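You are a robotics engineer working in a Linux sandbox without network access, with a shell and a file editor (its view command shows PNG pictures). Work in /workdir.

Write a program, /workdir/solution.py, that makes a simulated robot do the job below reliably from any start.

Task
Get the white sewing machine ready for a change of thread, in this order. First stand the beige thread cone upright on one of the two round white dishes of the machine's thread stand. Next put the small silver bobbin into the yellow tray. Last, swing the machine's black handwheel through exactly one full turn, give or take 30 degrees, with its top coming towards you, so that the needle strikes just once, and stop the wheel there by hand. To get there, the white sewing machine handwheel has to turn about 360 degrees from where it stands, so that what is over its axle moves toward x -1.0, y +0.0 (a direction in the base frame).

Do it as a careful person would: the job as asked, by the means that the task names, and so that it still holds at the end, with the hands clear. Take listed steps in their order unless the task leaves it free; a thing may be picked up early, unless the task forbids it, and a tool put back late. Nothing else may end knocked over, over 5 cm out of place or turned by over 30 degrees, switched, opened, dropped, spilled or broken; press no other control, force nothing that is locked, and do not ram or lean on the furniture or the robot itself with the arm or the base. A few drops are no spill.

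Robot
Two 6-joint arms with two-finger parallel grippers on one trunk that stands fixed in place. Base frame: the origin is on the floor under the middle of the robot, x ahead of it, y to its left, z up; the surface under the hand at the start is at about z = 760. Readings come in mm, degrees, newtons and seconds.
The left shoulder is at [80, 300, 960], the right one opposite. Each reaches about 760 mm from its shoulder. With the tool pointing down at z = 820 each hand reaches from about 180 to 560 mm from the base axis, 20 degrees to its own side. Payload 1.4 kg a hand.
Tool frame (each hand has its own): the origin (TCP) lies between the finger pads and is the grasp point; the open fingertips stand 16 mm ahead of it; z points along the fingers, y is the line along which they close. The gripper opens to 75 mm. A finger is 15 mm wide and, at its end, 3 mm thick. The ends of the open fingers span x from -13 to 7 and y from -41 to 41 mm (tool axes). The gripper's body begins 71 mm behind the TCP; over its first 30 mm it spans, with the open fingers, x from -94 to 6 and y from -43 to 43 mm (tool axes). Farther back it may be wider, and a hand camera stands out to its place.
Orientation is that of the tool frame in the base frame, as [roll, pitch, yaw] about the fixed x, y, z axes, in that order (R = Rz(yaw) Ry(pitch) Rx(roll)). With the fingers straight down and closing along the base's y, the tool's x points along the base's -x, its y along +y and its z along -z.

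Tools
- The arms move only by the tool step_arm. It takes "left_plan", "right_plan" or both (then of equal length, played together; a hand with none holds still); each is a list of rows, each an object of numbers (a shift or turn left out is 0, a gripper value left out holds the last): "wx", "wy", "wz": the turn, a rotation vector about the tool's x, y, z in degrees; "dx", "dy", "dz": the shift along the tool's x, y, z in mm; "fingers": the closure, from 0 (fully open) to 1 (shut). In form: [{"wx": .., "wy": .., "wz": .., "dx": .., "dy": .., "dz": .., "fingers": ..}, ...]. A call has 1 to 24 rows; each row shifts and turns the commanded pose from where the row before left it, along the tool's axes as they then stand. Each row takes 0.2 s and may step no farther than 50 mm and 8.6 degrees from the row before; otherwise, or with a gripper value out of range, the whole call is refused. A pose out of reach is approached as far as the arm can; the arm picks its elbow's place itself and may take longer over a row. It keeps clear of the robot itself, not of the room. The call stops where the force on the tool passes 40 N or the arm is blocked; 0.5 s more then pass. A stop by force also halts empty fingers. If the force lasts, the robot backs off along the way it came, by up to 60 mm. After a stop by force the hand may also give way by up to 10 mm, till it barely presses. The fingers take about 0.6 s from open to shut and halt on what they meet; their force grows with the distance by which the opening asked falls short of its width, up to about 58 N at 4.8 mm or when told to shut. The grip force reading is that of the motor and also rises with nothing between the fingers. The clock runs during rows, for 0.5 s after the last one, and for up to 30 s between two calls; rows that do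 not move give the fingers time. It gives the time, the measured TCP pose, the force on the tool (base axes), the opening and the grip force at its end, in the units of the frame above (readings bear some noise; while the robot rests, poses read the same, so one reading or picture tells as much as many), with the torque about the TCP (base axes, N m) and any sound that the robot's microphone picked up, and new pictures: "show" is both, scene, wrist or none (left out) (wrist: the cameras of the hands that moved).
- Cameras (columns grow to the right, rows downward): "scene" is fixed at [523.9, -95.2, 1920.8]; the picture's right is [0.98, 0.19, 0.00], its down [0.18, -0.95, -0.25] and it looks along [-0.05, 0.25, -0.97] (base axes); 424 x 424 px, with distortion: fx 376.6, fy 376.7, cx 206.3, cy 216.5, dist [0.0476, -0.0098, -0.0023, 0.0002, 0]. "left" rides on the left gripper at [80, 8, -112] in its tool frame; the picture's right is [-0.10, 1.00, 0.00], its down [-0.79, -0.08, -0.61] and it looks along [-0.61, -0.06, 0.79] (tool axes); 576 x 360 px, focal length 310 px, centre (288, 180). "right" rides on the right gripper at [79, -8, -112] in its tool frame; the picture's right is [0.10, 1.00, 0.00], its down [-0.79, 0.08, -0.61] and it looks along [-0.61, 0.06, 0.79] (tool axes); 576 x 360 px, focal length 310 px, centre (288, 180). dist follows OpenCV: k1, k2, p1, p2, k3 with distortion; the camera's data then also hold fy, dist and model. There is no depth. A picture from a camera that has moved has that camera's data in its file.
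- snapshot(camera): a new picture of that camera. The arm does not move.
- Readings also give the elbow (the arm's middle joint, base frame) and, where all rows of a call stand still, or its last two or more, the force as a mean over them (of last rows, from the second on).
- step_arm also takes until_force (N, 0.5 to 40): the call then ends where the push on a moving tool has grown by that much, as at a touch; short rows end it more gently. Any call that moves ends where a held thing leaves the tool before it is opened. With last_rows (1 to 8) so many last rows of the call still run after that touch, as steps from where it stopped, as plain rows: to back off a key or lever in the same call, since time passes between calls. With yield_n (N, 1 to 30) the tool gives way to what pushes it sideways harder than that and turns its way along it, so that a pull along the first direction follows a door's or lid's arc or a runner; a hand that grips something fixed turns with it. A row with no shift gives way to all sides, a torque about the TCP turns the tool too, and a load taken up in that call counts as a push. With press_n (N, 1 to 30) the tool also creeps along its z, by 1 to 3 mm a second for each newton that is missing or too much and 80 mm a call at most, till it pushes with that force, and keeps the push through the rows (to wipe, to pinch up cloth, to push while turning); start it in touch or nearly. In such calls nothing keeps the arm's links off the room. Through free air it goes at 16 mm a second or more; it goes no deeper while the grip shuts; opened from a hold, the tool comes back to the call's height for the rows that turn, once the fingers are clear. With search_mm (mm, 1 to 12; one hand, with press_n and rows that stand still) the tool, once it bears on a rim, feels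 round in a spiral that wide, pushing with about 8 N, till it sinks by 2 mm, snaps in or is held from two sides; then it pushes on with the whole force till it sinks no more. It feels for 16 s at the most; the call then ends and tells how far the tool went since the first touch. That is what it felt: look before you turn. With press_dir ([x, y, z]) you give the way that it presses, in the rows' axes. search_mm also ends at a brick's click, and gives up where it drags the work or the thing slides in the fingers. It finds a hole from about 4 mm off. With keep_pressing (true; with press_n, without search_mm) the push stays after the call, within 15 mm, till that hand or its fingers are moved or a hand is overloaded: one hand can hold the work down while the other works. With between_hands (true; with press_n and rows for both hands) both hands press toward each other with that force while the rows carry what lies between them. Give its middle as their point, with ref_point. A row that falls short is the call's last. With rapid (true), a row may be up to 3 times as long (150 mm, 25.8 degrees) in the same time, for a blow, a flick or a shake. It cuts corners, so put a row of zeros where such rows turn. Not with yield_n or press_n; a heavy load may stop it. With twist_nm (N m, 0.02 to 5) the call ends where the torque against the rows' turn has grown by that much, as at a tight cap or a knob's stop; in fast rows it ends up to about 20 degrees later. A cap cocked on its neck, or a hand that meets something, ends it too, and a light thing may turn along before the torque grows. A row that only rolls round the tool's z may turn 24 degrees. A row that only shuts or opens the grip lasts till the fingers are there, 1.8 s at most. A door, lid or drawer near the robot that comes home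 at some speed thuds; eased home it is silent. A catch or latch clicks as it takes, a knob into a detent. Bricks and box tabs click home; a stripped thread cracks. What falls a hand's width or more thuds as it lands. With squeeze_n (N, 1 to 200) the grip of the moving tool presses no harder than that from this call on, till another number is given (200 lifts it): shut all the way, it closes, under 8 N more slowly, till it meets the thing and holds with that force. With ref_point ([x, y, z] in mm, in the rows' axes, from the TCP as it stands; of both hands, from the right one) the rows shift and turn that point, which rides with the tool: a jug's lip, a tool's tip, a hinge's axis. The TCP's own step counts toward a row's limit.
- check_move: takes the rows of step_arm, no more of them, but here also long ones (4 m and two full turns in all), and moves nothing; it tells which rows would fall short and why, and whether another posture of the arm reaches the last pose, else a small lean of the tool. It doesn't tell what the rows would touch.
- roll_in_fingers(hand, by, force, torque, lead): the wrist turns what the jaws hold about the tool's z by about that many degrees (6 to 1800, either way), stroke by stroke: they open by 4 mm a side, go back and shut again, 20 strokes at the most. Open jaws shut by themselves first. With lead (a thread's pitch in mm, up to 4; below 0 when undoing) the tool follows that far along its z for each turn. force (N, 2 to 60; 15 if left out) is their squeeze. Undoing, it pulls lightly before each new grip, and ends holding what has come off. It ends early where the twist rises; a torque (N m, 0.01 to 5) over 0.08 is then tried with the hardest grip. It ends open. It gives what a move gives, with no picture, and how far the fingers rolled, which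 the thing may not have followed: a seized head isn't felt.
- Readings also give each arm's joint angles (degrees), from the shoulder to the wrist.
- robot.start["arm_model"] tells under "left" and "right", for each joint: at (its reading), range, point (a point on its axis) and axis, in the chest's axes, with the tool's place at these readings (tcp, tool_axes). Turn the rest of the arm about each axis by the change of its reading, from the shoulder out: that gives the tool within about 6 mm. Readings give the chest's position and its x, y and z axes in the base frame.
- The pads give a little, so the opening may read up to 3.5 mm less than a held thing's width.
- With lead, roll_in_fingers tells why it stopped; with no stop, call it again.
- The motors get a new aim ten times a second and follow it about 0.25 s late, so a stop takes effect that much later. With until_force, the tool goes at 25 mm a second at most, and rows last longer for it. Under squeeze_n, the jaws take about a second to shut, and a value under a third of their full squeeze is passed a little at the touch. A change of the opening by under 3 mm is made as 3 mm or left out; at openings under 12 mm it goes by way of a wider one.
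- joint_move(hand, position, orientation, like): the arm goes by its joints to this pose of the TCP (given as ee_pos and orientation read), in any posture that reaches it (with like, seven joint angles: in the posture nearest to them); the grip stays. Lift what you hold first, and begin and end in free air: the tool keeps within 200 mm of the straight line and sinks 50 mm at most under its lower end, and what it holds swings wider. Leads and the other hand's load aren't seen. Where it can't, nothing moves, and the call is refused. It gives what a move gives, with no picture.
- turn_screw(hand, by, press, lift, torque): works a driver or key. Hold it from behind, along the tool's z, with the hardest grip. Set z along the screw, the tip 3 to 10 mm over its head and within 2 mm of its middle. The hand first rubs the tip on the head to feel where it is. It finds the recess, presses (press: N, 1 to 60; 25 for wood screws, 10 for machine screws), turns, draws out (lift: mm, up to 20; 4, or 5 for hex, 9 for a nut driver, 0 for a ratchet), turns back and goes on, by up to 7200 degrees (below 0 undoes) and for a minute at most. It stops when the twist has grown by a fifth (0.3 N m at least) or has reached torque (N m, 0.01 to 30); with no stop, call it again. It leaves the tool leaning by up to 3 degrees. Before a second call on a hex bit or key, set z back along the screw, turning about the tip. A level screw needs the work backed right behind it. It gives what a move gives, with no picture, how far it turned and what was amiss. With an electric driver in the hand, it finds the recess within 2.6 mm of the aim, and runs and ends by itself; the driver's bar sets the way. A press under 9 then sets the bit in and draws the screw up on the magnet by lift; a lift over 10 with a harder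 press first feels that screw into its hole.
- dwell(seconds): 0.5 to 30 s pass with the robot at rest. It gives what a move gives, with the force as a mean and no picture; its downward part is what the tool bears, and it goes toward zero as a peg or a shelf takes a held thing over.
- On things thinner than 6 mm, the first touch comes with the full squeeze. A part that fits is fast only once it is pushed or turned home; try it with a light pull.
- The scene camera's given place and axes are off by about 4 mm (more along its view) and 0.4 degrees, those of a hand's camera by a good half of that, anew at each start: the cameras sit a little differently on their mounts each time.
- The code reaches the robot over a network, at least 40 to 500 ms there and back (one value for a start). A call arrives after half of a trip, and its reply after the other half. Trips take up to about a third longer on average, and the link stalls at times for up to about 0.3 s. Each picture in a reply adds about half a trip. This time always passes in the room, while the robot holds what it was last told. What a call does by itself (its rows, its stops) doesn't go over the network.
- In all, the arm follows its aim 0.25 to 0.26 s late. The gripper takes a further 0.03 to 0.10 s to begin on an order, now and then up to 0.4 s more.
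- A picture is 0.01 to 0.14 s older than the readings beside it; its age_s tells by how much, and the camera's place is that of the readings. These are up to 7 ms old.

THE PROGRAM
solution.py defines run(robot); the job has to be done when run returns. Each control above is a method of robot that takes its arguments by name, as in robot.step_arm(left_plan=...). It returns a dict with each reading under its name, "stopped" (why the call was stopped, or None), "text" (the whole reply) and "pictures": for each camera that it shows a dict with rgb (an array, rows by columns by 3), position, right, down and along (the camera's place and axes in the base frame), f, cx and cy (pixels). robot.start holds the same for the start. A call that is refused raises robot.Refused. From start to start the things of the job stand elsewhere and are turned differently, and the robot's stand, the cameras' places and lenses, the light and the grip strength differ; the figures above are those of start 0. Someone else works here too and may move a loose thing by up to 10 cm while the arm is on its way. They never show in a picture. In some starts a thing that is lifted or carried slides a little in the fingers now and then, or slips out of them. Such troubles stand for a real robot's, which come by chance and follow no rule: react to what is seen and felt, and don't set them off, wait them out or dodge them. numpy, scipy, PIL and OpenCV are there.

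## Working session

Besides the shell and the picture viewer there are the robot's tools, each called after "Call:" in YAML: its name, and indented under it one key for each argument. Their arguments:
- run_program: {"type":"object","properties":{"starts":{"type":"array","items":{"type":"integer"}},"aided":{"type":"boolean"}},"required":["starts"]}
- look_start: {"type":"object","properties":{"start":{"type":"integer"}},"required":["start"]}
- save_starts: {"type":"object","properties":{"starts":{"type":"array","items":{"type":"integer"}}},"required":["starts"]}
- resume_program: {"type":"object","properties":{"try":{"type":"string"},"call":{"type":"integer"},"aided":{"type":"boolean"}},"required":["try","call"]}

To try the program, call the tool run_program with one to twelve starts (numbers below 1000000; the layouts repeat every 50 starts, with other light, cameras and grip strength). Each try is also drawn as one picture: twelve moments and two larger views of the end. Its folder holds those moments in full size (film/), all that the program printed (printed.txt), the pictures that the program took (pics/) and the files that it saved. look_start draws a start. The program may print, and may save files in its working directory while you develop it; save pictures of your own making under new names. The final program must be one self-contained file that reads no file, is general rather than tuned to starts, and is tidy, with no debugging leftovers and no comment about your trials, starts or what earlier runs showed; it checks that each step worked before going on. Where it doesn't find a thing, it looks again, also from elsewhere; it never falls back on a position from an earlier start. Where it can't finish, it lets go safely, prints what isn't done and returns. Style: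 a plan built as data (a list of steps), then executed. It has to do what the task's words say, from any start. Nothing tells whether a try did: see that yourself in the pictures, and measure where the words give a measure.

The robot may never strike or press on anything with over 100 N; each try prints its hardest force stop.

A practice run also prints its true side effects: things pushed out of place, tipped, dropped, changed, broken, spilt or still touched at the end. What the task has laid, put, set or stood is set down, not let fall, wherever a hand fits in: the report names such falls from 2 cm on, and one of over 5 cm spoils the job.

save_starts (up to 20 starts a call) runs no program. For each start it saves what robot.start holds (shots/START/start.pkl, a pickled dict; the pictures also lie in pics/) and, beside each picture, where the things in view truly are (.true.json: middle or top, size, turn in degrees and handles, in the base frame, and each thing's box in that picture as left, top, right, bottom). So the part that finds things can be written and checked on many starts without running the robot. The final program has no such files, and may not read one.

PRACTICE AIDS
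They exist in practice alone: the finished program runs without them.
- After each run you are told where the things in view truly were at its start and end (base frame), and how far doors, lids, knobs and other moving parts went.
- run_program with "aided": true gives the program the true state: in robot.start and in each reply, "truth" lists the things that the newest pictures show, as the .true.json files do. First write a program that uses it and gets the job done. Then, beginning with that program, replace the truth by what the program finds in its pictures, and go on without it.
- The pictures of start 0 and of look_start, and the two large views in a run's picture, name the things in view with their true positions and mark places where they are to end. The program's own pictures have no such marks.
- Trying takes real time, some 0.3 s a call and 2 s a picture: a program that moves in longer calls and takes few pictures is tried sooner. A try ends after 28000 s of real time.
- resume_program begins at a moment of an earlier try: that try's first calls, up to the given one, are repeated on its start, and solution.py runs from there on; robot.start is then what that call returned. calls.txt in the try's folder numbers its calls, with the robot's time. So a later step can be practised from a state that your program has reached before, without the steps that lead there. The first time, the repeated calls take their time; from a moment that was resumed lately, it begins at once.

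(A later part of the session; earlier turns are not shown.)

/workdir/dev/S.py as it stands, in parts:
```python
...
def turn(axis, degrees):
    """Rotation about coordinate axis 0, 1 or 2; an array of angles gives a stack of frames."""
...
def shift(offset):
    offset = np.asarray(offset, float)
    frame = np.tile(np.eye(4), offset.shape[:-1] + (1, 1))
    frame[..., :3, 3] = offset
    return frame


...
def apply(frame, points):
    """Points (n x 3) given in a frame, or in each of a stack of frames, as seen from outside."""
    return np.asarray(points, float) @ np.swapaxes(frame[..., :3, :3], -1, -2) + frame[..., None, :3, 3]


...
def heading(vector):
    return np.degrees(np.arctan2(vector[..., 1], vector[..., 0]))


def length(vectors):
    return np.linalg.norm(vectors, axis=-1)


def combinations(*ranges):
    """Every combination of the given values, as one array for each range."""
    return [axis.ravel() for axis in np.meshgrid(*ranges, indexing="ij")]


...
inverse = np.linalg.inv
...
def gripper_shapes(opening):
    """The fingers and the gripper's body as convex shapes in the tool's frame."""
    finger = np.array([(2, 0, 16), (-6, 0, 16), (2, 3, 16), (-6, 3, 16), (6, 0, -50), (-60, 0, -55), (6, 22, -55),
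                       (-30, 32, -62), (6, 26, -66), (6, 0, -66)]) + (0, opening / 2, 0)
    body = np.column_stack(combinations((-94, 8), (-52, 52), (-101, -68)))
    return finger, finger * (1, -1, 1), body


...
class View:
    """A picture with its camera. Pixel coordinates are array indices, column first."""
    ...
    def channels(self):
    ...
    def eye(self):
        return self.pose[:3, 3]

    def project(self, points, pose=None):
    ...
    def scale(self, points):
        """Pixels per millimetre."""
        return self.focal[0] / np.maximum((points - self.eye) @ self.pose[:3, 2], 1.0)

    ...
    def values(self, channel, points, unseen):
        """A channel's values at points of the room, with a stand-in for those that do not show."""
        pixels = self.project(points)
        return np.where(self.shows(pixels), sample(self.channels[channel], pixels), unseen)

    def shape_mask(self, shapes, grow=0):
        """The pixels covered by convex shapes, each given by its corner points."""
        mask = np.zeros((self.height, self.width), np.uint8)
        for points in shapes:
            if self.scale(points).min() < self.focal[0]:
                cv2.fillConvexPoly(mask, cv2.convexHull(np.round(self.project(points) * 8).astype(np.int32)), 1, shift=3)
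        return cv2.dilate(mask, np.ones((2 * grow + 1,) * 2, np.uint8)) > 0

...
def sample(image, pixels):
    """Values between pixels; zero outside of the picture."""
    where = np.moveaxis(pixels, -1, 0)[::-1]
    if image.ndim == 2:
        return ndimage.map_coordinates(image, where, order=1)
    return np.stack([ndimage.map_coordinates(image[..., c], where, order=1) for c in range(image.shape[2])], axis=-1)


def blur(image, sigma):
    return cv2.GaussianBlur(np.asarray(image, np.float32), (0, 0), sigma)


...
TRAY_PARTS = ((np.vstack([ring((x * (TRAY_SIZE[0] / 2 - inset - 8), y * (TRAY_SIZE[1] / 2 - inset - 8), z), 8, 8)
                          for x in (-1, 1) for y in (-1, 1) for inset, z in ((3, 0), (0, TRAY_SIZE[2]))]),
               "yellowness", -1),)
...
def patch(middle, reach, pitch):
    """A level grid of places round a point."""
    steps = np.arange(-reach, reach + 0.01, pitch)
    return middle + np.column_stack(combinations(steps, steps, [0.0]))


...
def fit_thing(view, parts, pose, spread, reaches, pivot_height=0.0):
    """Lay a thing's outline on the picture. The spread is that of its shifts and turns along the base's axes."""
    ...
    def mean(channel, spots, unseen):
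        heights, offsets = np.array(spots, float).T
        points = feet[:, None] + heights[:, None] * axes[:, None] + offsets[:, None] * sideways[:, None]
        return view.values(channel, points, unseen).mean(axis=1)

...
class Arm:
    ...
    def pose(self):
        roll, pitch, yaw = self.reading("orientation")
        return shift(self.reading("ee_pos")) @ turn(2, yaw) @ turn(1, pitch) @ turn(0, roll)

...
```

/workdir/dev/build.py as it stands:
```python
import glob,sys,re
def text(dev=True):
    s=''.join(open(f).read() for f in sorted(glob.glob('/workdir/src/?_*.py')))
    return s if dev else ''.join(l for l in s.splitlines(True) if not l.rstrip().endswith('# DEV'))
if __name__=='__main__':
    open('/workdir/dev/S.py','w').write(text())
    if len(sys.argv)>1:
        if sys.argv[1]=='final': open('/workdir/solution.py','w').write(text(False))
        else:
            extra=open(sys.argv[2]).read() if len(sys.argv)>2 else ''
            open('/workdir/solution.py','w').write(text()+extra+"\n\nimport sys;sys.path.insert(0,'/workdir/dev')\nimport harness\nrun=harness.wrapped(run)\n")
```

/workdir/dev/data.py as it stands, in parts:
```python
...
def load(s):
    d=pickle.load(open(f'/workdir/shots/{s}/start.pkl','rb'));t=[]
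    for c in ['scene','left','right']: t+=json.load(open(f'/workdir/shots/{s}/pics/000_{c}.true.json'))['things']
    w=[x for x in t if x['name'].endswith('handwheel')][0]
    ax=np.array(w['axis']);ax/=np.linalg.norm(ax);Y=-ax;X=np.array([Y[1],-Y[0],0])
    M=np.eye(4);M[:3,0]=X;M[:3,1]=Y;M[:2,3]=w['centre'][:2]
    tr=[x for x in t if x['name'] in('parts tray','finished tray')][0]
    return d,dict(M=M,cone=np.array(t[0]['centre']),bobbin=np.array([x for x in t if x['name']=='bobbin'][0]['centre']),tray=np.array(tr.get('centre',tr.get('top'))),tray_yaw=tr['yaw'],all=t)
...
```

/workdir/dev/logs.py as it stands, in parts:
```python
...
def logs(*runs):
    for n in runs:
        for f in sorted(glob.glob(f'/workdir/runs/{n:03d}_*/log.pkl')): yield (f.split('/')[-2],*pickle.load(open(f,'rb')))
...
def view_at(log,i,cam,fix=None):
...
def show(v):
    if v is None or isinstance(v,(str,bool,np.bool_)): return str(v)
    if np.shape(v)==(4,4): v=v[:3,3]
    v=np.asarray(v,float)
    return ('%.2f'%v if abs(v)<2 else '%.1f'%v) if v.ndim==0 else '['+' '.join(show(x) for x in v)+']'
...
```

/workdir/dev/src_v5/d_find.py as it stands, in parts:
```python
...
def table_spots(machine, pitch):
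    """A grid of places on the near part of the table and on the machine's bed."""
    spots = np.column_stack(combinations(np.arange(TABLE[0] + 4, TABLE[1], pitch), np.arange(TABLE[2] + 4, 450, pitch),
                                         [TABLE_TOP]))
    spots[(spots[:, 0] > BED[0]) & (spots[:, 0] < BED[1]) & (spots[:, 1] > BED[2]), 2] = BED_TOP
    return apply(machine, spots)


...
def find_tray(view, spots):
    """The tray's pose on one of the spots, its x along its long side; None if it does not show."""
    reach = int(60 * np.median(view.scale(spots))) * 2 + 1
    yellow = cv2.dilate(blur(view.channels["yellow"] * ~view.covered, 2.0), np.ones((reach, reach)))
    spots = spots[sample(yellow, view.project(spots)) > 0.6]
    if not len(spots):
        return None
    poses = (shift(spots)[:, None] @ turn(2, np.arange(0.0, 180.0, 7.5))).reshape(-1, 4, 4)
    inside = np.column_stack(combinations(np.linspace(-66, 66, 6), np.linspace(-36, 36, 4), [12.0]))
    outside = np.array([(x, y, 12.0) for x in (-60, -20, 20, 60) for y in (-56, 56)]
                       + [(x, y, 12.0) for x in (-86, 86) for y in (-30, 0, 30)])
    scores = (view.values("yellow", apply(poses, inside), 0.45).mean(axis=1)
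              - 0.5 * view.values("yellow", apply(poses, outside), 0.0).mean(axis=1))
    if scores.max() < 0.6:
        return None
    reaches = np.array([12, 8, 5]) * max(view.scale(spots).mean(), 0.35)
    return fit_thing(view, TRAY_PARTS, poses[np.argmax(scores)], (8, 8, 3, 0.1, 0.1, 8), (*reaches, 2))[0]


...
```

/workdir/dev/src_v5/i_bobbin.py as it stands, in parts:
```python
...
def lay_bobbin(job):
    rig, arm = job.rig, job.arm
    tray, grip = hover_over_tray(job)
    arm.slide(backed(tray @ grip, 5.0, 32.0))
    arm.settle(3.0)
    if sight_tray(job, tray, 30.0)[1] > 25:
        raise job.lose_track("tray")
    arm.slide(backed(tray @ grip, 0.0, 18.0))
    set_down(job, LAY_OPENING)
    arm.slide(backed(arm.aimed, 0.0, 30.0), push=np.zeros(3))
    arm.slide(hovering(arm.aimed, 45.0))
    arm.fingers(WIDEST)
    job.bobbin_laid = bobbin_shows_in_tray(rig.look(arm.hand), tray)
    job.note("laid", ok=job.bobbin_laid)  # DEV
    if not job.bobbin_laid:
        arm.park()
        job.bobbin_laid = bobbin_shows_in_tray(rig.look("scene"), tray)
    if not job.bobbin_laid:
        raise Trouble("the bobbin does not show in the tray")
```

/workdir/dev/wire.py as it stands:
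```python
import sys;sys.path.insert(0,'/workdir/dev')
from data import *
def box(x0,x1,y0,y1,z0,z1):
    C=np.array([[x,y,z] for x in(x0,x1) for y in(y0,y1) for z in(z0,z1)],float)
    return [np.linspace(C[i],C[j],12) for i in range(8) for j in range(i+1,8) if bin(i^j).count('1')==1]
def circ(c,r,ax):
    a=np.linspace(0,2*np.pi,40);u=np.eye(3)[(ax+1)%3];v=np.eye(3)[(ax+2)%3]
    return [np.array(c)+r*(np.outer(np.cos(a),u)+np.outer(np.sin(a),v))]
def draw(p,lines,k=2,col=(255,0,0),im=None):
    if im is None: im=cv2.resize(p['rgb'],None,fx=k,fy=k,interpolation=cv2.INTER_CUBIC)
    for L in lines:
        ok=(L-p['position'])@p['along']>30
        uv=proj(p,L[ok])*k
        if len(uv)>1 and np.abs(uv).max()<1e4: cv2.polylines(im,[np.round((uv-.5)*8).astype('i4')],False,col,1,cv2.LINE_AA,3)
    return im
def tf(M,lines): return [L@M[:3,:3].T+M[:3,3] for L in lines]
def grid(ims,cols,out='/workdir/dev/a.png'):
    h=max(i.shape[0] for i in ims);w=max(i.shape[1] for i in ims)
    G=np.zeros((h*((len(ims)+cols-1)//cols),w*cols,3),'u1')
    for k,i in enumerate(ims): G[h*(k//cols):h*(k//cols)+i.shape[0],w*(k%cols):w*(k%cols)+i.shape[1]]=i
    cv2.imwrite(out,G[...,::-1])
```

```bash
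cd /workdir && cat > dev/t_tr2.py <<'EOF'
from logs import *
import json,os
cases=[]
for name,log,notes in logs(23,24,26,27,28,29,30,31,32,33):
    ts=[n for n in notes if n[1]=='tray seen']
    if len(ts)<2: continue
    (i,_,a),(k,_,b)=ts[-2:]
    dn=[n for n in notes if n[1]=='down' and n[0]>k]
    h=a['hand']
    v1,r1=view_at(log,i,h,a['fixes'][h]);v2,r2=view_at(log,k,h,b['fixes'][h])
    z=None
    if dn and a['seen'] is not None: z=a['seen'][2,3]+dn[0][2]['miss'][2]
    for v in (v1,v2): v.__dict__.pop('channels',None)
    cases.append((name,a['tray'],v1,v2,z))
d='/workdir/runs/043_start1108/pics/'
def V(n):
    j=json.load(open(d+n+'_left.json'));j['rgb']=cv2.imread(d+n+'_left.png')[...,::-1];v=View(j)
    cam=np.eye(4);cam[:3,3]=[80,8,-112];cam[:3,:3]=Rotation.from_matrix(np.column_stack([[-0.10,1,0],[-.79,-.08,-.61],[-.61,-.06,.79]])).as_matrix()
    v.covered|=v.shape_mask([apply(v.pose@inverse(cam),x) for x in gripper_shapes(24.)],8)
    return v
for a,b in (('076','079'),('088','094'),('104','109'),('117','121'),('131','135')):
    cases.append(('1108_'+a,shift([630,168,780])@turn(2,-152),V(a),V(b),None))
pickle.dump(cases,open('/tmp/traycases.pkl','wb'));print(len(cases))
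EOF
python dev/t_tr2.py && cat > dev/t_tr3.py <<'EOF'
from logs import *
import time
cases=pickle.load(open('/tmp/traycases.pkl','rb'))
def ft(view,spots,tilt,zs,extra):
    reach = int(60 * np.median(view.scale(spots))) * 2 + 1
    yellow = cv2.dilate(blur(view.channels["yellow"] * ~view.covered, 2.0), np.ones((reach, reach)))
    spots = spots[sample(yellow, view.project(spots)) > 0.6]
    if not len(spots): return None,0
    poses = (shift(spots)[:, None] @ turn(2, np.arange(0.0, 180.0, 7.5))).reshape(-1, 4, 4)
    inside = np.column_stack(combinations(np.linspace(-66, 66, 6), np.linspace(-36, 36, 4), [12.0]))
    outside = np.array([(x, y, 12.0) for x in (-60, -20, 20, 60) for y in (-56, 56)]
                       + [(x, y, 12.0) for x in (-86, 86) for y in (-30, 0, 30)])
    scores = (view.values("yellow", apply(poses, inside), 0.45).mean(axis=1)
              - extra * view.values("yellow", apply(poses, outside), 0.0).mean(axis=1))
    if scores.max() < 0.6: return None,0
    reaches = np.array([12, 8, 5]) * max(view.scale(spots).mean(), 0.35)
    return fit_thing(view, TRAY_PARTS, poses[np.argmax(scores)], (8, 8, zs, tilt, tilt, 8), (*reaches, 2))
def al(s,t): return s if s[:3,0]@t[:3,0]>0 else s@turn(2,180.)
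for name,tray,v1,v2,z in cases:
    out=[]
    for tilt,zs,ex in ((.1,3,.5),(2.,6,.5)):
        s,q=ft(v1,patch(tray[:3,3],120.,6.),tilt,zs,ex)
        if s is None: out.append('none1');continue
        s=al(s,tray);t,q2=ft(v2,patch(s[:3,3],30.,6.),tilt,zs,ex)
        if t is None: out.append('none2');continue
        t=al(t,s)
        out.append('q %.2f %.2f mv %4.1f dis %4.1f dz %5.1f tilt %4.1f'%(q,q2,length(apply(s-tray,[(-60,0,0),(60,0,0)])).max(),length(apply(t-s,[(-60,0,0),(60,0,0)])).max(),np.nan if z is None else z-s[2,3],np.degrees(np.arccos(s[2,2]))))
    print('%-14s'%name,'dip %3.0f'%np.degrees(np.arcsin((v2.eye[2]-tray[2,3])/length(v2.eye-tray[:3,3]))),' | '.join(out))
EOF
python dev/t_tr3.py
```

```text
51
023_start11    dip  58 q 0.65 0.65 mv 26.9 dis  3.1 dz  -3.2 tilt  0.0 | q 0.81 0.77 mv 26.8 dis  3.0 dz  -0.7 tilt  4.2
023_start12    dip  59 q 0.95 0.76 mv 10.5 dis  2.1 dz  -2.3 tilt  0.0 | q 0.95 0.93 mv 10.8 dis  3.0 dz  -2.3 tilt  0.5
023_start13    dip  58 q 0.74 0.82 mv 17.9 dis  6.5 dz  -1.5 tilt  0.0 | q 0.74 0.94 mv 18.0 dis  6.3 dz  -1.6 tilt  1.0
023_start14    dip  60 q 0.73 0.74 mv 19.7 dis  3.4 dz  -0.8 tilt  0.0 | q 0.86 0.95 mv 20.1 dis  3.8 dz   2.5 tilt  3.7
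023_start15    dip  54 q 0.96 0.92 mv 15.3 dis  1.9 dz   2.3 tilt  0.0 | q 0.93 0.96 mv 15.2 dis  2.2 dz   2.8 tilt  0.7
023_start31    dip  39 q 0.58 0.68 mv  9.7 dis  3.9 dz   1.6 tilt  0.0 | q 0.79 0.58 mv 10.6 dis 10.2 dz   1.5 tilt  1.7
023_start49    dip  53 q 0.74 0.75 mv 19.9 dis  3.1 dz   0.6 tilt  0.0 | q 0.90 0.97 mv 18.8 dis  1.3 dz   0.5 tilt  2.2
023_start8     dip  36 q 0.53 0.73 mv 13.1 dis 11.0 dz   9.9 tilt  0.0 | q 0.77 0.79 mv 13.6 dis  5.6 dz   8.7 tilt  3.7
024_start16    dip  47 q 0.72 0.74 mv 18.0 dis  2.1 dz   4.5 tilt  0.0 | q 0.87 0.87 mv 17.2 dis  1.7 dz   5.0 tilt  2.0
024_start17    dip  51 q 0.58 0.70 mv 33.0 dis  4.2 dz   0.3 tilt  0.0 | q 0.88 0.87 mv 33.2 dis  4.9 dz   0.9 tilt  5.6
024_start18    dip  56 q 0.75 0.73 mv  6.0 dis  1.3 dz  -2.9 tilt  0.0 | q 0.89 0.91 mv  6.8 dis  1.3 dz  -2.0 tilt  2.1
024_start19    dip  56 q 0.91 0.91 mv 12.7 dis  1.5 dz   1.6 tilt  0.0 | q 0.91 0.92 mv 13.0 dis  1.5 dz   2.0 tilt  1.2
024_start21    dip  54 q 0.64 0.68 mv  7.5 dis  5.9 dz   0.5 tilt  0.0 | q 0.90 0.79 mv  6.6 dis  3.6 dz   0.7 tilt  3.2
024_start22    dip  61 q 0.75 0.78 mv 24.6 dis  5.6 dz  -3.0 tilt  0.0 | q 0.79 0.94 mv 25.2 dis  5.7 dz  -1.8 tilt  2.6
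024_start23    dip  53 q 0.65 0.64 mv  5.0 dis  1.6 dz   2.6 tilt  0.0 | q 0.78 0.76 mv  5.9 dis  1.8 dz   2.7 tilt  4.1
024_start24    dip  47 q 0.60 0.72 mv  9.2 dis  9.6 dz   4.6 tilt  0.0 | q 0.65 0.69 mv  9.4 dis 10.5 dz   4.6 tilt  1.2
024_start25    dip  44 q 0.64 0.62 mv 13.1 dis  6.1 dz   3.3 tilt  0.0 | q 0.91 0.90 mv 11.6 dis  3.6 dz   2.6 tilt  2.9
024_start26    dip  56 q 0.91 0.97 mv  4.0 dis  2.9 dz  -0.5 tilt  0.0 | q 0.92 0.97 mv  4.6 dis  2.9 dz  -0.9 tilt  0.9
026_start22    dip  48 q 0.62 0.55 mv  9.3 dis  3.4 dz   2.4 tilt  0.0 | q 0.74 0.72 mv 11.0 dis  3.7 dz   2.9 tilt  3.4
026_start27    dip  45 q 0.62 0.62 mv 10.6 dis  4.1 dz   2.1 tilt  0.0 | q 0.90 0.86 mv 10.3 dis  4.1 dz   1.4 tilt  3.2
026_start28    dip  48 q 0.75 0.79 mv 10.8 dis  1.5 dz   2.8 tilt  0.0 | q 0.91 0.96 mv 11.4 dis  1.4 dz   2.5 tilt  2.2
026_start29    dip  59 q 0.76 0.85 mv 28.1 dis  2.7 dz   2.3 tilt  0.0 | q 0.88 0.97 mv 29.0 dis  2.8 dz   3.0 tilt  3.6
026_start30    dip  55 q 0.75 0.65 mv 18.3 dis  3.2 dz  -0.4 tilt  0.0 | q 0.95 0.96 mv 18.4 dis  3.0 dz   2.1 tilt  3.7
026_start32    dip  56 q 0.83 0.81 mv  4.3 dis  2.3 dz   0.9 tilt  0.0 | q 0.89 0.95 mv  4.4 dis  1.4 dz   1.1 tilt  1.8
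026_start38    dip  38 q 0.65 0.68 mv 18.2 dis  3.7 dz   1.6 tilt  0.0 | q 0.91 0.88 mv 19.1 dis  4.0 dz   2.1 tilt  2.4
026_start41    dip  43 q 0.70 0.68 mv  8.7 dis  2.7 dz   5.4 tilt  0.0 | q 0.86 0.91 mv 10.9 dis  2.6 dz   5.1 tilt  2.7
026_start42    dip  53 q 0.80 0.77 mv  6.4 dis  2.7 dz   1.0 tilt  0.0 | q 0.90 0.93 mv  6.6 dis  2.5 dz   0.3 tilt  2.6
028_start1     dip  50 q 0.61 0.64 mv 15.1 dis  8.6 dz   1.7 tilt  0.0 | q 0.89 0.88 mv 14.7 dis  4.9 dz   1.8 tilt  4.6
028_start4     dip  50 q 0.64 0.81 mv 15.9 dis  8.9 dz   5.2 tilt  0.0 | q 0.83 0.94 mv 15.9 dis  4.4 dz   4.8 tilt  3.8
028_start5     dip  59 q 0.78 0.82 mv 17.5 dis  4.2 dz  -4.8 tilt  0.0 | q 0.88 0.98 mv 17.6 dis  4.3 dz  -3.2 tilt  3.0
029_start2     dip  54 q 0.90 0.89 mv  6.6 dis  0.7 dz  -2.1 tilt  0.0 | q 0.90 0.93 mv  7.4 dis  0.7 dz  -2.5 tilt  0.8
032_start200   dip  53 q 0.75 0.71 mv  7.2 dis  2.9 dz   4.0 tilt  0.0 | q 0.93 0.97 mv  9.7 dis  2.6 dz   4.3 tilt  3.1
032_start203   dip  53 q 0.65 0.66 mv  8.3 dis  3.5 dz   4.7 tilt  0.0 | q 0.92 0.92 mv  7.4 dis  3.1 dz   4.4 tilt  3.1
032_start206   dip  48 q 0.57 0.47 mv 22.3 dis  6.8 dz   4.2 tilt  0.0 | q 0.64 0.61 mv 21.5 dis  5.7 dz   4.7 tilt  3.8
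032_start239   dip  55 q 0.88 0.87 mv 13.7 dis  2.1 dz   1.1 tilt  0.0 | q 0.91 0.95 mv 12.8 dis  2.2 dz   0.6 tilt  1.6
032_start240   dip  56 q 0.79 0.77 mv  7.1 dis  1.5 dz   2.9 tilt  0.0 | q 0.90 0.92 mv  8.0 dis  1.6 dz   3.8 tilt  1.1
032_start241   dip  42 q 0.73 0.78 mv 12.5 dis  3.0 dz   3.4 tilt  0.0 | q 0.87 0.95 mv 12.5 dis  1.9 dz   3.7 tilt  2.0
032_start243   dip  57 q 0.84 0.76 mv 15.9 dis  2.6 dz   1.7 tilt  0.0 | q 0.92 0.95 mv 16.1 dis  2.6 dz   1.7 tilt  1.7
032_start245   dip  40 q 0.87 0.81 mv 16.7 dis  4.0 dz   5.6 tilt  0.0 | q 0.88 0.83 mv 16.0 dis  3.8 dz   5.9 tilt  1.0
033_start251   dip  52 q 0.60 0.82 mv 12.9 dis 13.1 dz   1.5 tilt  0.0 | q 0.85 0.92 mv 13.9 dis  3.6 dz   2.2 tilt  5.1
033_start252   dip  58 q 0.91 0.94 mv 16.7 dis  1.2 dz   4.8 tilt  0.0 | q 0.93 0.95 mv 17.0 dis  1.2 dz   4.8 tilt  0.9
033_start254   dip  46 q 0.44 0.41 mv 15.0 dis  3.9 dz   3.1 tilt  0.0 | q 0.71 0.63 mv 18.9 dis  6.2 dz   4.3 tilt  7.5
033_start255   dip  40 q 0.61 0.56 mv 14.7 dis  2.0 dz   0.5 tilt  0.0 | q 0.86 0.91 mv 15.8 dis  1.8 dz   3.0 tilt  2.8
033_start257   dip  55 q 0.66 0.69 mv 15.5 dis  0.9 dz   6.1 tilt  0.0 | q 0.89 0.95 mv 16.1 dis  2.2 dz   7.5 tilt  3.0
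033_start259   dip  53 q 0.71 0.75 mv  7.1 dis  1.6 dz   3.2 tilt  0.0 | q 0.86 0.79 mv  8.6 dis  2.1 dz   4.3 tilt  2.5
033_start260   dip  56 q 0.76 0.70 mv  7.3 dis  2.8 dz   0.2 tilt  0.0 | q 0.88 0.86 mv  7.9 dis  3.1 dz   2.6 tilt  4.0
1108_076       dip  26 q 0.56 0.49 mv 21.5 dis 42.9 dz   nan tilt  0.0 | q 0.89 0.82 mv 16.5 dis  5.1 dz   nan tilt  3.2
1108_088       dip  26 q 0.56 0.20 mv 21.5 dis 35.4 dz   nan tilt  0.0 | q 0.86 0.83 mv 15.9 dis  4.6 dz   nan tilt  3.1
1108_104       dip  26 q 0.59 0.50 mv 21.4 dis 37.9 dz   nan tilt  0.0 | q 0.88 0.64 mv 16.2 dis 25.0 dz   nan tilt  3.1
1108_117       dip  26 q 0.56 0.19 mv 21.2 dis 35.3 dz   nan tilt  0.0 | q 0.90 0.82 mv 16.2 dis  4.9 dz   nan tilt  3.3
1108_131       dip  26 q 0.58 0.63 mv 14.4 dis 13.9 dz   nan tilt  0.0 | q 0.90 0.84 mv 15.7 dis  5.2 dz   nan tilt  3.2
```

```bash
cd /workdir && cat > dev/t_tr4.py <<'EOF'
from logs import *
cases=pickle.load(open('/tmp/traycases.pkl','rb'))
def coarse(view,spots):
    reach = int(60 * np.median(view.scale(spots))) * 2 + 1
    yellow = cv2.dilate(blur(view.channels["yellow"] * ~view.covered, 2.0), np.ones((reach, reach)))
    spots = spots[sample(yellow, view.project(spots)) > 0.6]
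    poses = (shift(spots)[:, None] @ turn(2, np.arange(0.0, 180.0, 7.5))).reshape(-1, 4, 4)
    inside = np.column_stack(combinations(np.linspace(-66, 66, 6), np.linspace(-36, 36, 4), [12.0]))
    outside = np.array([(x, y, 12.0) for x in (-60, -20, 20, 60) for y in (-56, 56)]
                       + [(x, y, 12.0) for x in (-86, 86) for y in (-30, 0, 30)])
    scores = (view.values("yellow", apply(poses, inside), 0.45).mean(axis=1)
              - 0.5 * view.values("yellow", apply(poses, outside), 0.0).mean(axis=1))
    return poses[np.argmax(scores)],max(view.scale(spots).mean(), 0.35)
def fine(view,pose,k,tilt,zs,rs):
    p,q=fit_thing(view, TRAY_PARTS, pose, (8, 8, zs, tilt, tilt, 8), (*(np.array(rs)*k), 2))
    return shift(p[:3,3])@turn(2,heading(p[:3,0])),q
def al(s,t): return s if s[:3,0]@t[:3,0]>0 else s@turn(2,180.)
V=[(.1,3,(12,8,5)),(2,3,(12,8,5)),(2,6,(12,8,5)),(2,3,(16,12,8,5,3)),(2,6,(16,12,8,5,3)),(3,4,(20,16,12,8,5,3)),(2,4,(12,12,8,8,5,3))]
R={v:[] for v in V}
for name,tray,v1,v2,z in cases:
    c,k=coarse(v1,patch(tray[:3,3],120.,6.))
    for v in V:
        s,q=fine(v1,c,k,*v);s=al(s,tray)
        c2,k2=coarse(v2,patch(s[:3,3],30.,6.));t,q2=fine(v2,c2,k2,*v);t=al(t,s)
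        R[v].append((q,q2,length(apply(t-s,[(-60,0,0),(60,0,0)])).max(),np.nan if z is None else z-s[2,3]))
for v in V:
    r=np.array(R[v]);print(v,'q %.2f %.2f min %.2f %.2f'%(*r[:,:2].mean(0),*r[:,:2].min(0)),'dis',np.sort(r[:,2])[[25,-8,-5,-4,-3,-2,-1]],'dz %.1f sd %.1f'%(np.nanmean(r[:,3]),np.nanstd(r[:,3])))
EOF
python dev/t_tr4.py; sed -n 1,40p dev/t_things.py
```

```text
(0.1, 3, (12, 8, 5)) q 0.71 0.70 min 0.44 0.19 dis [ 3.2  9.6 13.9 35.3 35.4 37.9 42.9] dz 1.8 sd 2.8
(2, 3, (12, 8, 5)) q 0.87 0.87 min 0.65 0.57 dis [ 3.   5.6  5.9  6.8 10.  10.1 25.1] dz 2.3 sd 2.5
(2, 6, (12, 8, 5)) q 0.86 0.87 min 0.64 0.58 dis [ 2.9  5.6  5.9  6.2 10.  10.2 25. ] dz 2.3 sd 2.6
(2, 3, (16, 12, 8, 5, 3)) q 0.87 0.85 min 0.59 0.29 dis [ 3.   5.8 23.6 24.3 24.5 25.3 25.6] dz 2.3 sd 2.5
(2, 6, (16, 12, 8, 5, 3)) q 0.86 0.85 min 0.59 0.29 dis [ 2.9  5.9 23.6 23.7 24.1 25.  25.5] dz 2.3 sd 2.6
(3, 4, (20, 16, 12, 8, 5, 3)) q 0.87 0.86 min 0.59 0.59 dis [ 2.9  5.8 22.8 25.  25.  25.2 25.6] dz 2.3 sd 2.5
(2, 4, (12, 12, 8, 8, 5, 3)) q 0.87 0.88 min 0.68 0.60 dis [ 2.9  5.3  5.8  5.9  7.1 10.5 25.1] dz 2.3 sd 2.6
import sys,time;sys.path[:0]=['/workdir/dev']
from wire import *
from S import *
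np.set_printoptions(precision=1,suppress=True,linewidth=170)
C=pickle.load(open('/workdir/dev/cache.pkl','rb'));E=[]
for s in range(50):
    d,t=load(s);v=View(d['pictures']['scene']);M,v.pose,v.covered=C[s];T=t['M']@inverse(M)
    t0=time.time();c=find_cone(v,M);t1=time.time();tr=find_tray(v,M);t2=time.time()
    v.covered=v.covered|v.shape_mask(machine_shapes(M))
    spots=apply(M,np.column_stack(combinations(np.arange(TABLE[0]+8,TABLE[1]-8,3.),np.arange(TABLE[2]+8,400,3.),[780.])))
    b=find_bobbins(v,spots)
    R=t['M'][:3,:3]
    f=lambda p,q:((apply(T,[p])[0]-q)@R)[:2]
    ec=f(c[:3,3],t['cone']) if c is not None else [np.nan]*2;et=f(tr[:3,3],t['tray']) if tr is not None else [np.nan]*2;eb=f(b[0][1],t['bobbin'])
    ey=wrap(2*(heading(tr[:,0])-t['tray_yaw']))/2 if tr is not None else np.nan
    E.append([*ec,*et,ey,*eb,b[0][0],b[1][0]])
    if not np.abs(E[-1][:7]).max()<4 or b[0][0]<b[1][0]+.15 or c[2,2]<.9: print(s,np.array(E[-1][:7]),[round(x[0],2) for x in b],c is not None and round(c[2,2],1),np.array([t1-t0,t2-t1,time.time()-t2]))
np.set_printoptions(precision=2);print(np.nanpercentile(E,[5,50,95],axis=0))
```

```bash
cd /workdir && python - <<'EOF'
import re
s=open('src/d_find.py').read()
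s=s.replace('''    """The tray's pose on one of the spots, its x along its long side; None if it does not show."""''','''    """The tray's level pose on one of the spots, its x along its long side; None if it does not show."""''')
s=s.replace('''    return fit_thing(view, TRAY_PARTS, poses[np.argmax(scores)], (8, 8, 3, 0.1, 0.1, 8), (*reaches, 2))[0]
''','''    pose = fit_thing(view, TRAY_PARTS, poses[np.argmax(scores)], (8, 8, 3, 2, 2, 8), (*reaches, 2))[0]
    return shift(pose[:3, 3]) @ turn(2, heading(pose[:3, 0]))
''')
open('src/d_find.py','w').write(s)
EOF
python dev/build.py && cat > dev/t_tr5.py <<'EOF'
from logs import *
cases=pickle.load(open('/tmp/traycases.pkl','rb'))
def al(s,t): return s if s[:3,0]@t[:3,0]>0 else s@turn(2,180.)
def dis(t,s): return 999 if t is None else length(apply(al(t,s)-s,[(-60,0,0),(60,0,0)])).max()
R={}
g=np.random.default_rng(0)
for name,tray,v1,v2,z in cases:
    s=al(find_tray(v1,patch(tray[:3,3],120.,6.)),tray)
    for reach in (30,18,12):
        R.setdefault((reach,0),[]).append(dis(find_tray(v2,patch(s[:3,3],reach,6.)),s))
        for off in (35,50):
            a=g.uniform(0,6.3);s2=shift([off*np.cos(a),off*np.sin(a),0])@s
            R.setdefault((reach,off),[]).append(dis(find_tray(v2,patch(s2[:3,3],reach,6.)),s2))
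for k,r in R.items(): print(k,np.sort(r)[-6:] if k[1]==0 else np.sort(r)[:8])
# scene
import final_038 as F
from wire import load
C=pickle.load(open('/workdir/dev/cache.pkl','rb'));E=[]
for n in range(50):
    d,t=load(n);v=View(d['pictures']['scene']);M,v.pose,v.covered=C[n]
    a=F.find_tray(v,table_spots(M,7.));b=find_tray(v,table_spots(M,7.))
    if a is not None: E.append([dis(b,a),b[2,3]-780,a[2,3]-780])
print(np.percentile(E,[0,50,90,100],axis=0),len(E))
EOF
python dev/t_tr5.py
```

```text
(30, 0) [ 5.9  5.9  6.8 10.  10.1 25.1]
(30, 35) [29.9 30.7 30.7 31.  31.5 31.7 31.7 32.2]
(30, 50) [32.2 32.9 33.5 40.6 42.6 42.6 43.1 44.8]
(18, 0) [ 5.8  5.9  5.9  6.8  9.9 10. ]
(18, 35) [ 8.5 21.7 23.9 24.1 24.5 24.9 27.9 28.1]
(18, 50) [19.4 20.9 23.  23.7 23.9 24.9 25.2 28.7]
(12, 0) [ 5.8  5.9  5.9  6.9 10.  10. ]
(12, 35) [ 8.7 14.8 15.4 16.9 18.6 19.7 20.1 21. ]
(12, 50) [18.1 19.3 24.5 25.4 27.1 34.6 35.1 40.7]
[[ 0.  -0.7 -1.2]
 [ 0.2  0.6  0.7]
 [ 0.7  1.5  1.7]
 [ 9.3  2.9  3.1]] 50
```

```bash
cd /workdir && sed -i 's/if sight_tray(job, tray, 30.0)\[1\] > 25:/if sight_tray(job, tray, 18.0)[1] > 18:/' src/i_bobbin.py && grep -n "sight_tray" src/*.py && sed -n 85,160p runs/043_start1142/calls.txt | tr '\n' ';'; ls runs/043_start1142/pics | grep png | tail -40 | tr '\n' ' '
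```

```text
src/i_bobbin.py:133:def sight_tray(job, tray, reach):
src/i_bobbin.py:153:        seen, moved = sight_tray(job, tray, 120.0)
src/i_bobbin.py:165:    if sight_tray(job, tray, 18.0)[1] > 18:
85 143.8 s step_arm;86 150.6 s step_arm;87 152.0 s step_arm;88 152.2 s snapshot;89 154.5 s step_arm;90 155.4 s step_arm;91 155.6 s snapshot;92 157.7 s step_arm;93 159.8 s step_arm;94 160.0 s snapshot;95 163.5 s step_arm;96 163.7 s snapshot;97 166.4 s step_arm;98 166.6 s snapshot;99 169.4 s step_arm;100 169.6 s snapshot;101 172.7 s step_arm;102 172.9 s snapshot;103 175.7 s step_arm;104 176.0 s snapshot;105 178.4 s step_arm;106 178.6 s snapshot;107 181.1 s step_arm;108 181.3 s snapshot;109 183.4 s step_arm;110 183.6 s snapshot;111 186.7 s step_arm;112 187.7 s step_arm;113 193.2 s step_arm;114 194.9 s step_arm;115 195.1 s snapshot;116 202.8 s step_arm;117 204.7 s step_arm;118 205.0 s snapshot;119 206.7 s step_arm;120 213.4 s step_arm;121 214.8 s step_arm;122 215.9 s step_arm;123 217.1 s step_arm;124 218.0 s step_arm;125 218.2 s snapshot;126 219.9 s step_arm;127 221.2 s step_arm;128 221.4 s snapshot;129 222.9 s step_arm;130 224.2 s step_arm;131 225.3 s step_arm;132 225.5 s snapshot;133 228.0 s step_arm;134 228.9 s step_arm;135 229.3 s snapshot;136 231.8 s step_arm;137 234.3 s step_arm;138 234.5 s snapshot;139 238.3 s step_arm;140 238.5 s snapshot;141 242.0 s step_arm;142 242.2 s snapshot;143 246.1 s step_arm;144 246.3 s snapshot;145 249.7 s step_arm;146 249.9 s snapshot;147 252.0 s step_arm;148 252.2 s snapshot;149 253.6 s step_arm;150 253.9 s snapshot;151 255.6 s step_arm;152 257.7 s step_arm;153 259.8 s step_arm;154 261.1 s step_arm;155 262.2 s step_arm;156 262.5 s snapshot;157 269.4 s step_arm;158 271.3 s step_arm;159 271.5 s snapshot;017_left.png 022_left.png 027_left.png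 031_left.png 038_left.png 051_left.png 055_scene.png 059_left.png 062_left.png 074_left.png 080_left.png 083_left.png 100_left.png 103_scene.png 108_right.png 111_right.png 115_right.png 117_right.png 119_right.png 122_right.png 124_right.png 126_right.png 129_right.png 131_right.png 133_right.png 139_scene.png 142_scene.png 150_right.png 153_right.png 157_right.png 161_right.png 164_right.png 166_right.png 169_right.png 171_right.png 173_right.png 175_right.png 177_right.png 184_right.png 188_scene.png 
```

View /workdir/runs/043_start1142/film.png

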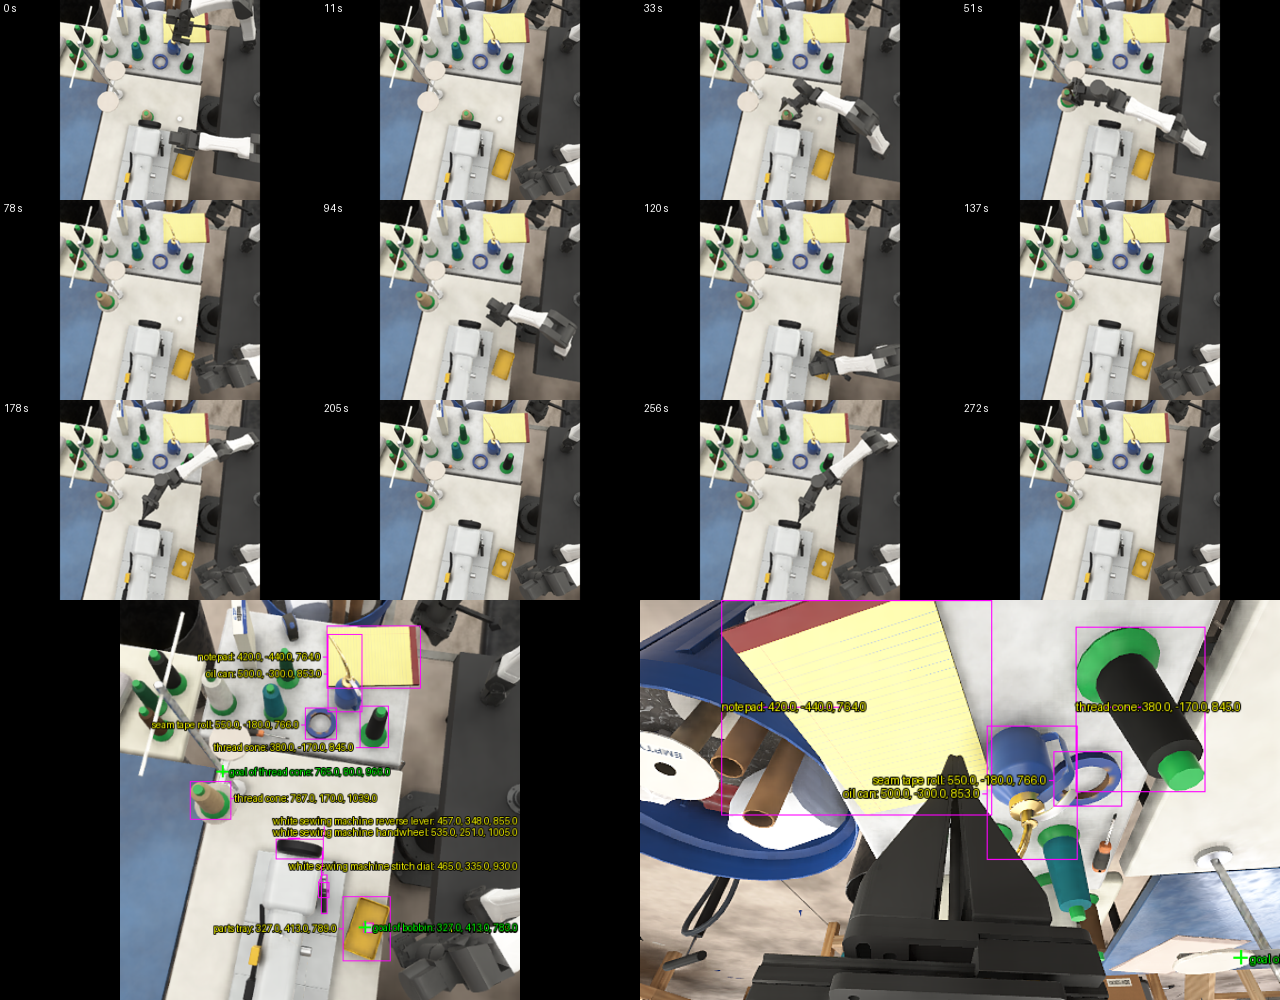

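```bash
cd /workdir && python dev/build.py final && cp solution.py dev/final_044.py && python -c "import ast;ast.parse(open('solution.py').read())"
```

```text
(no output)
```

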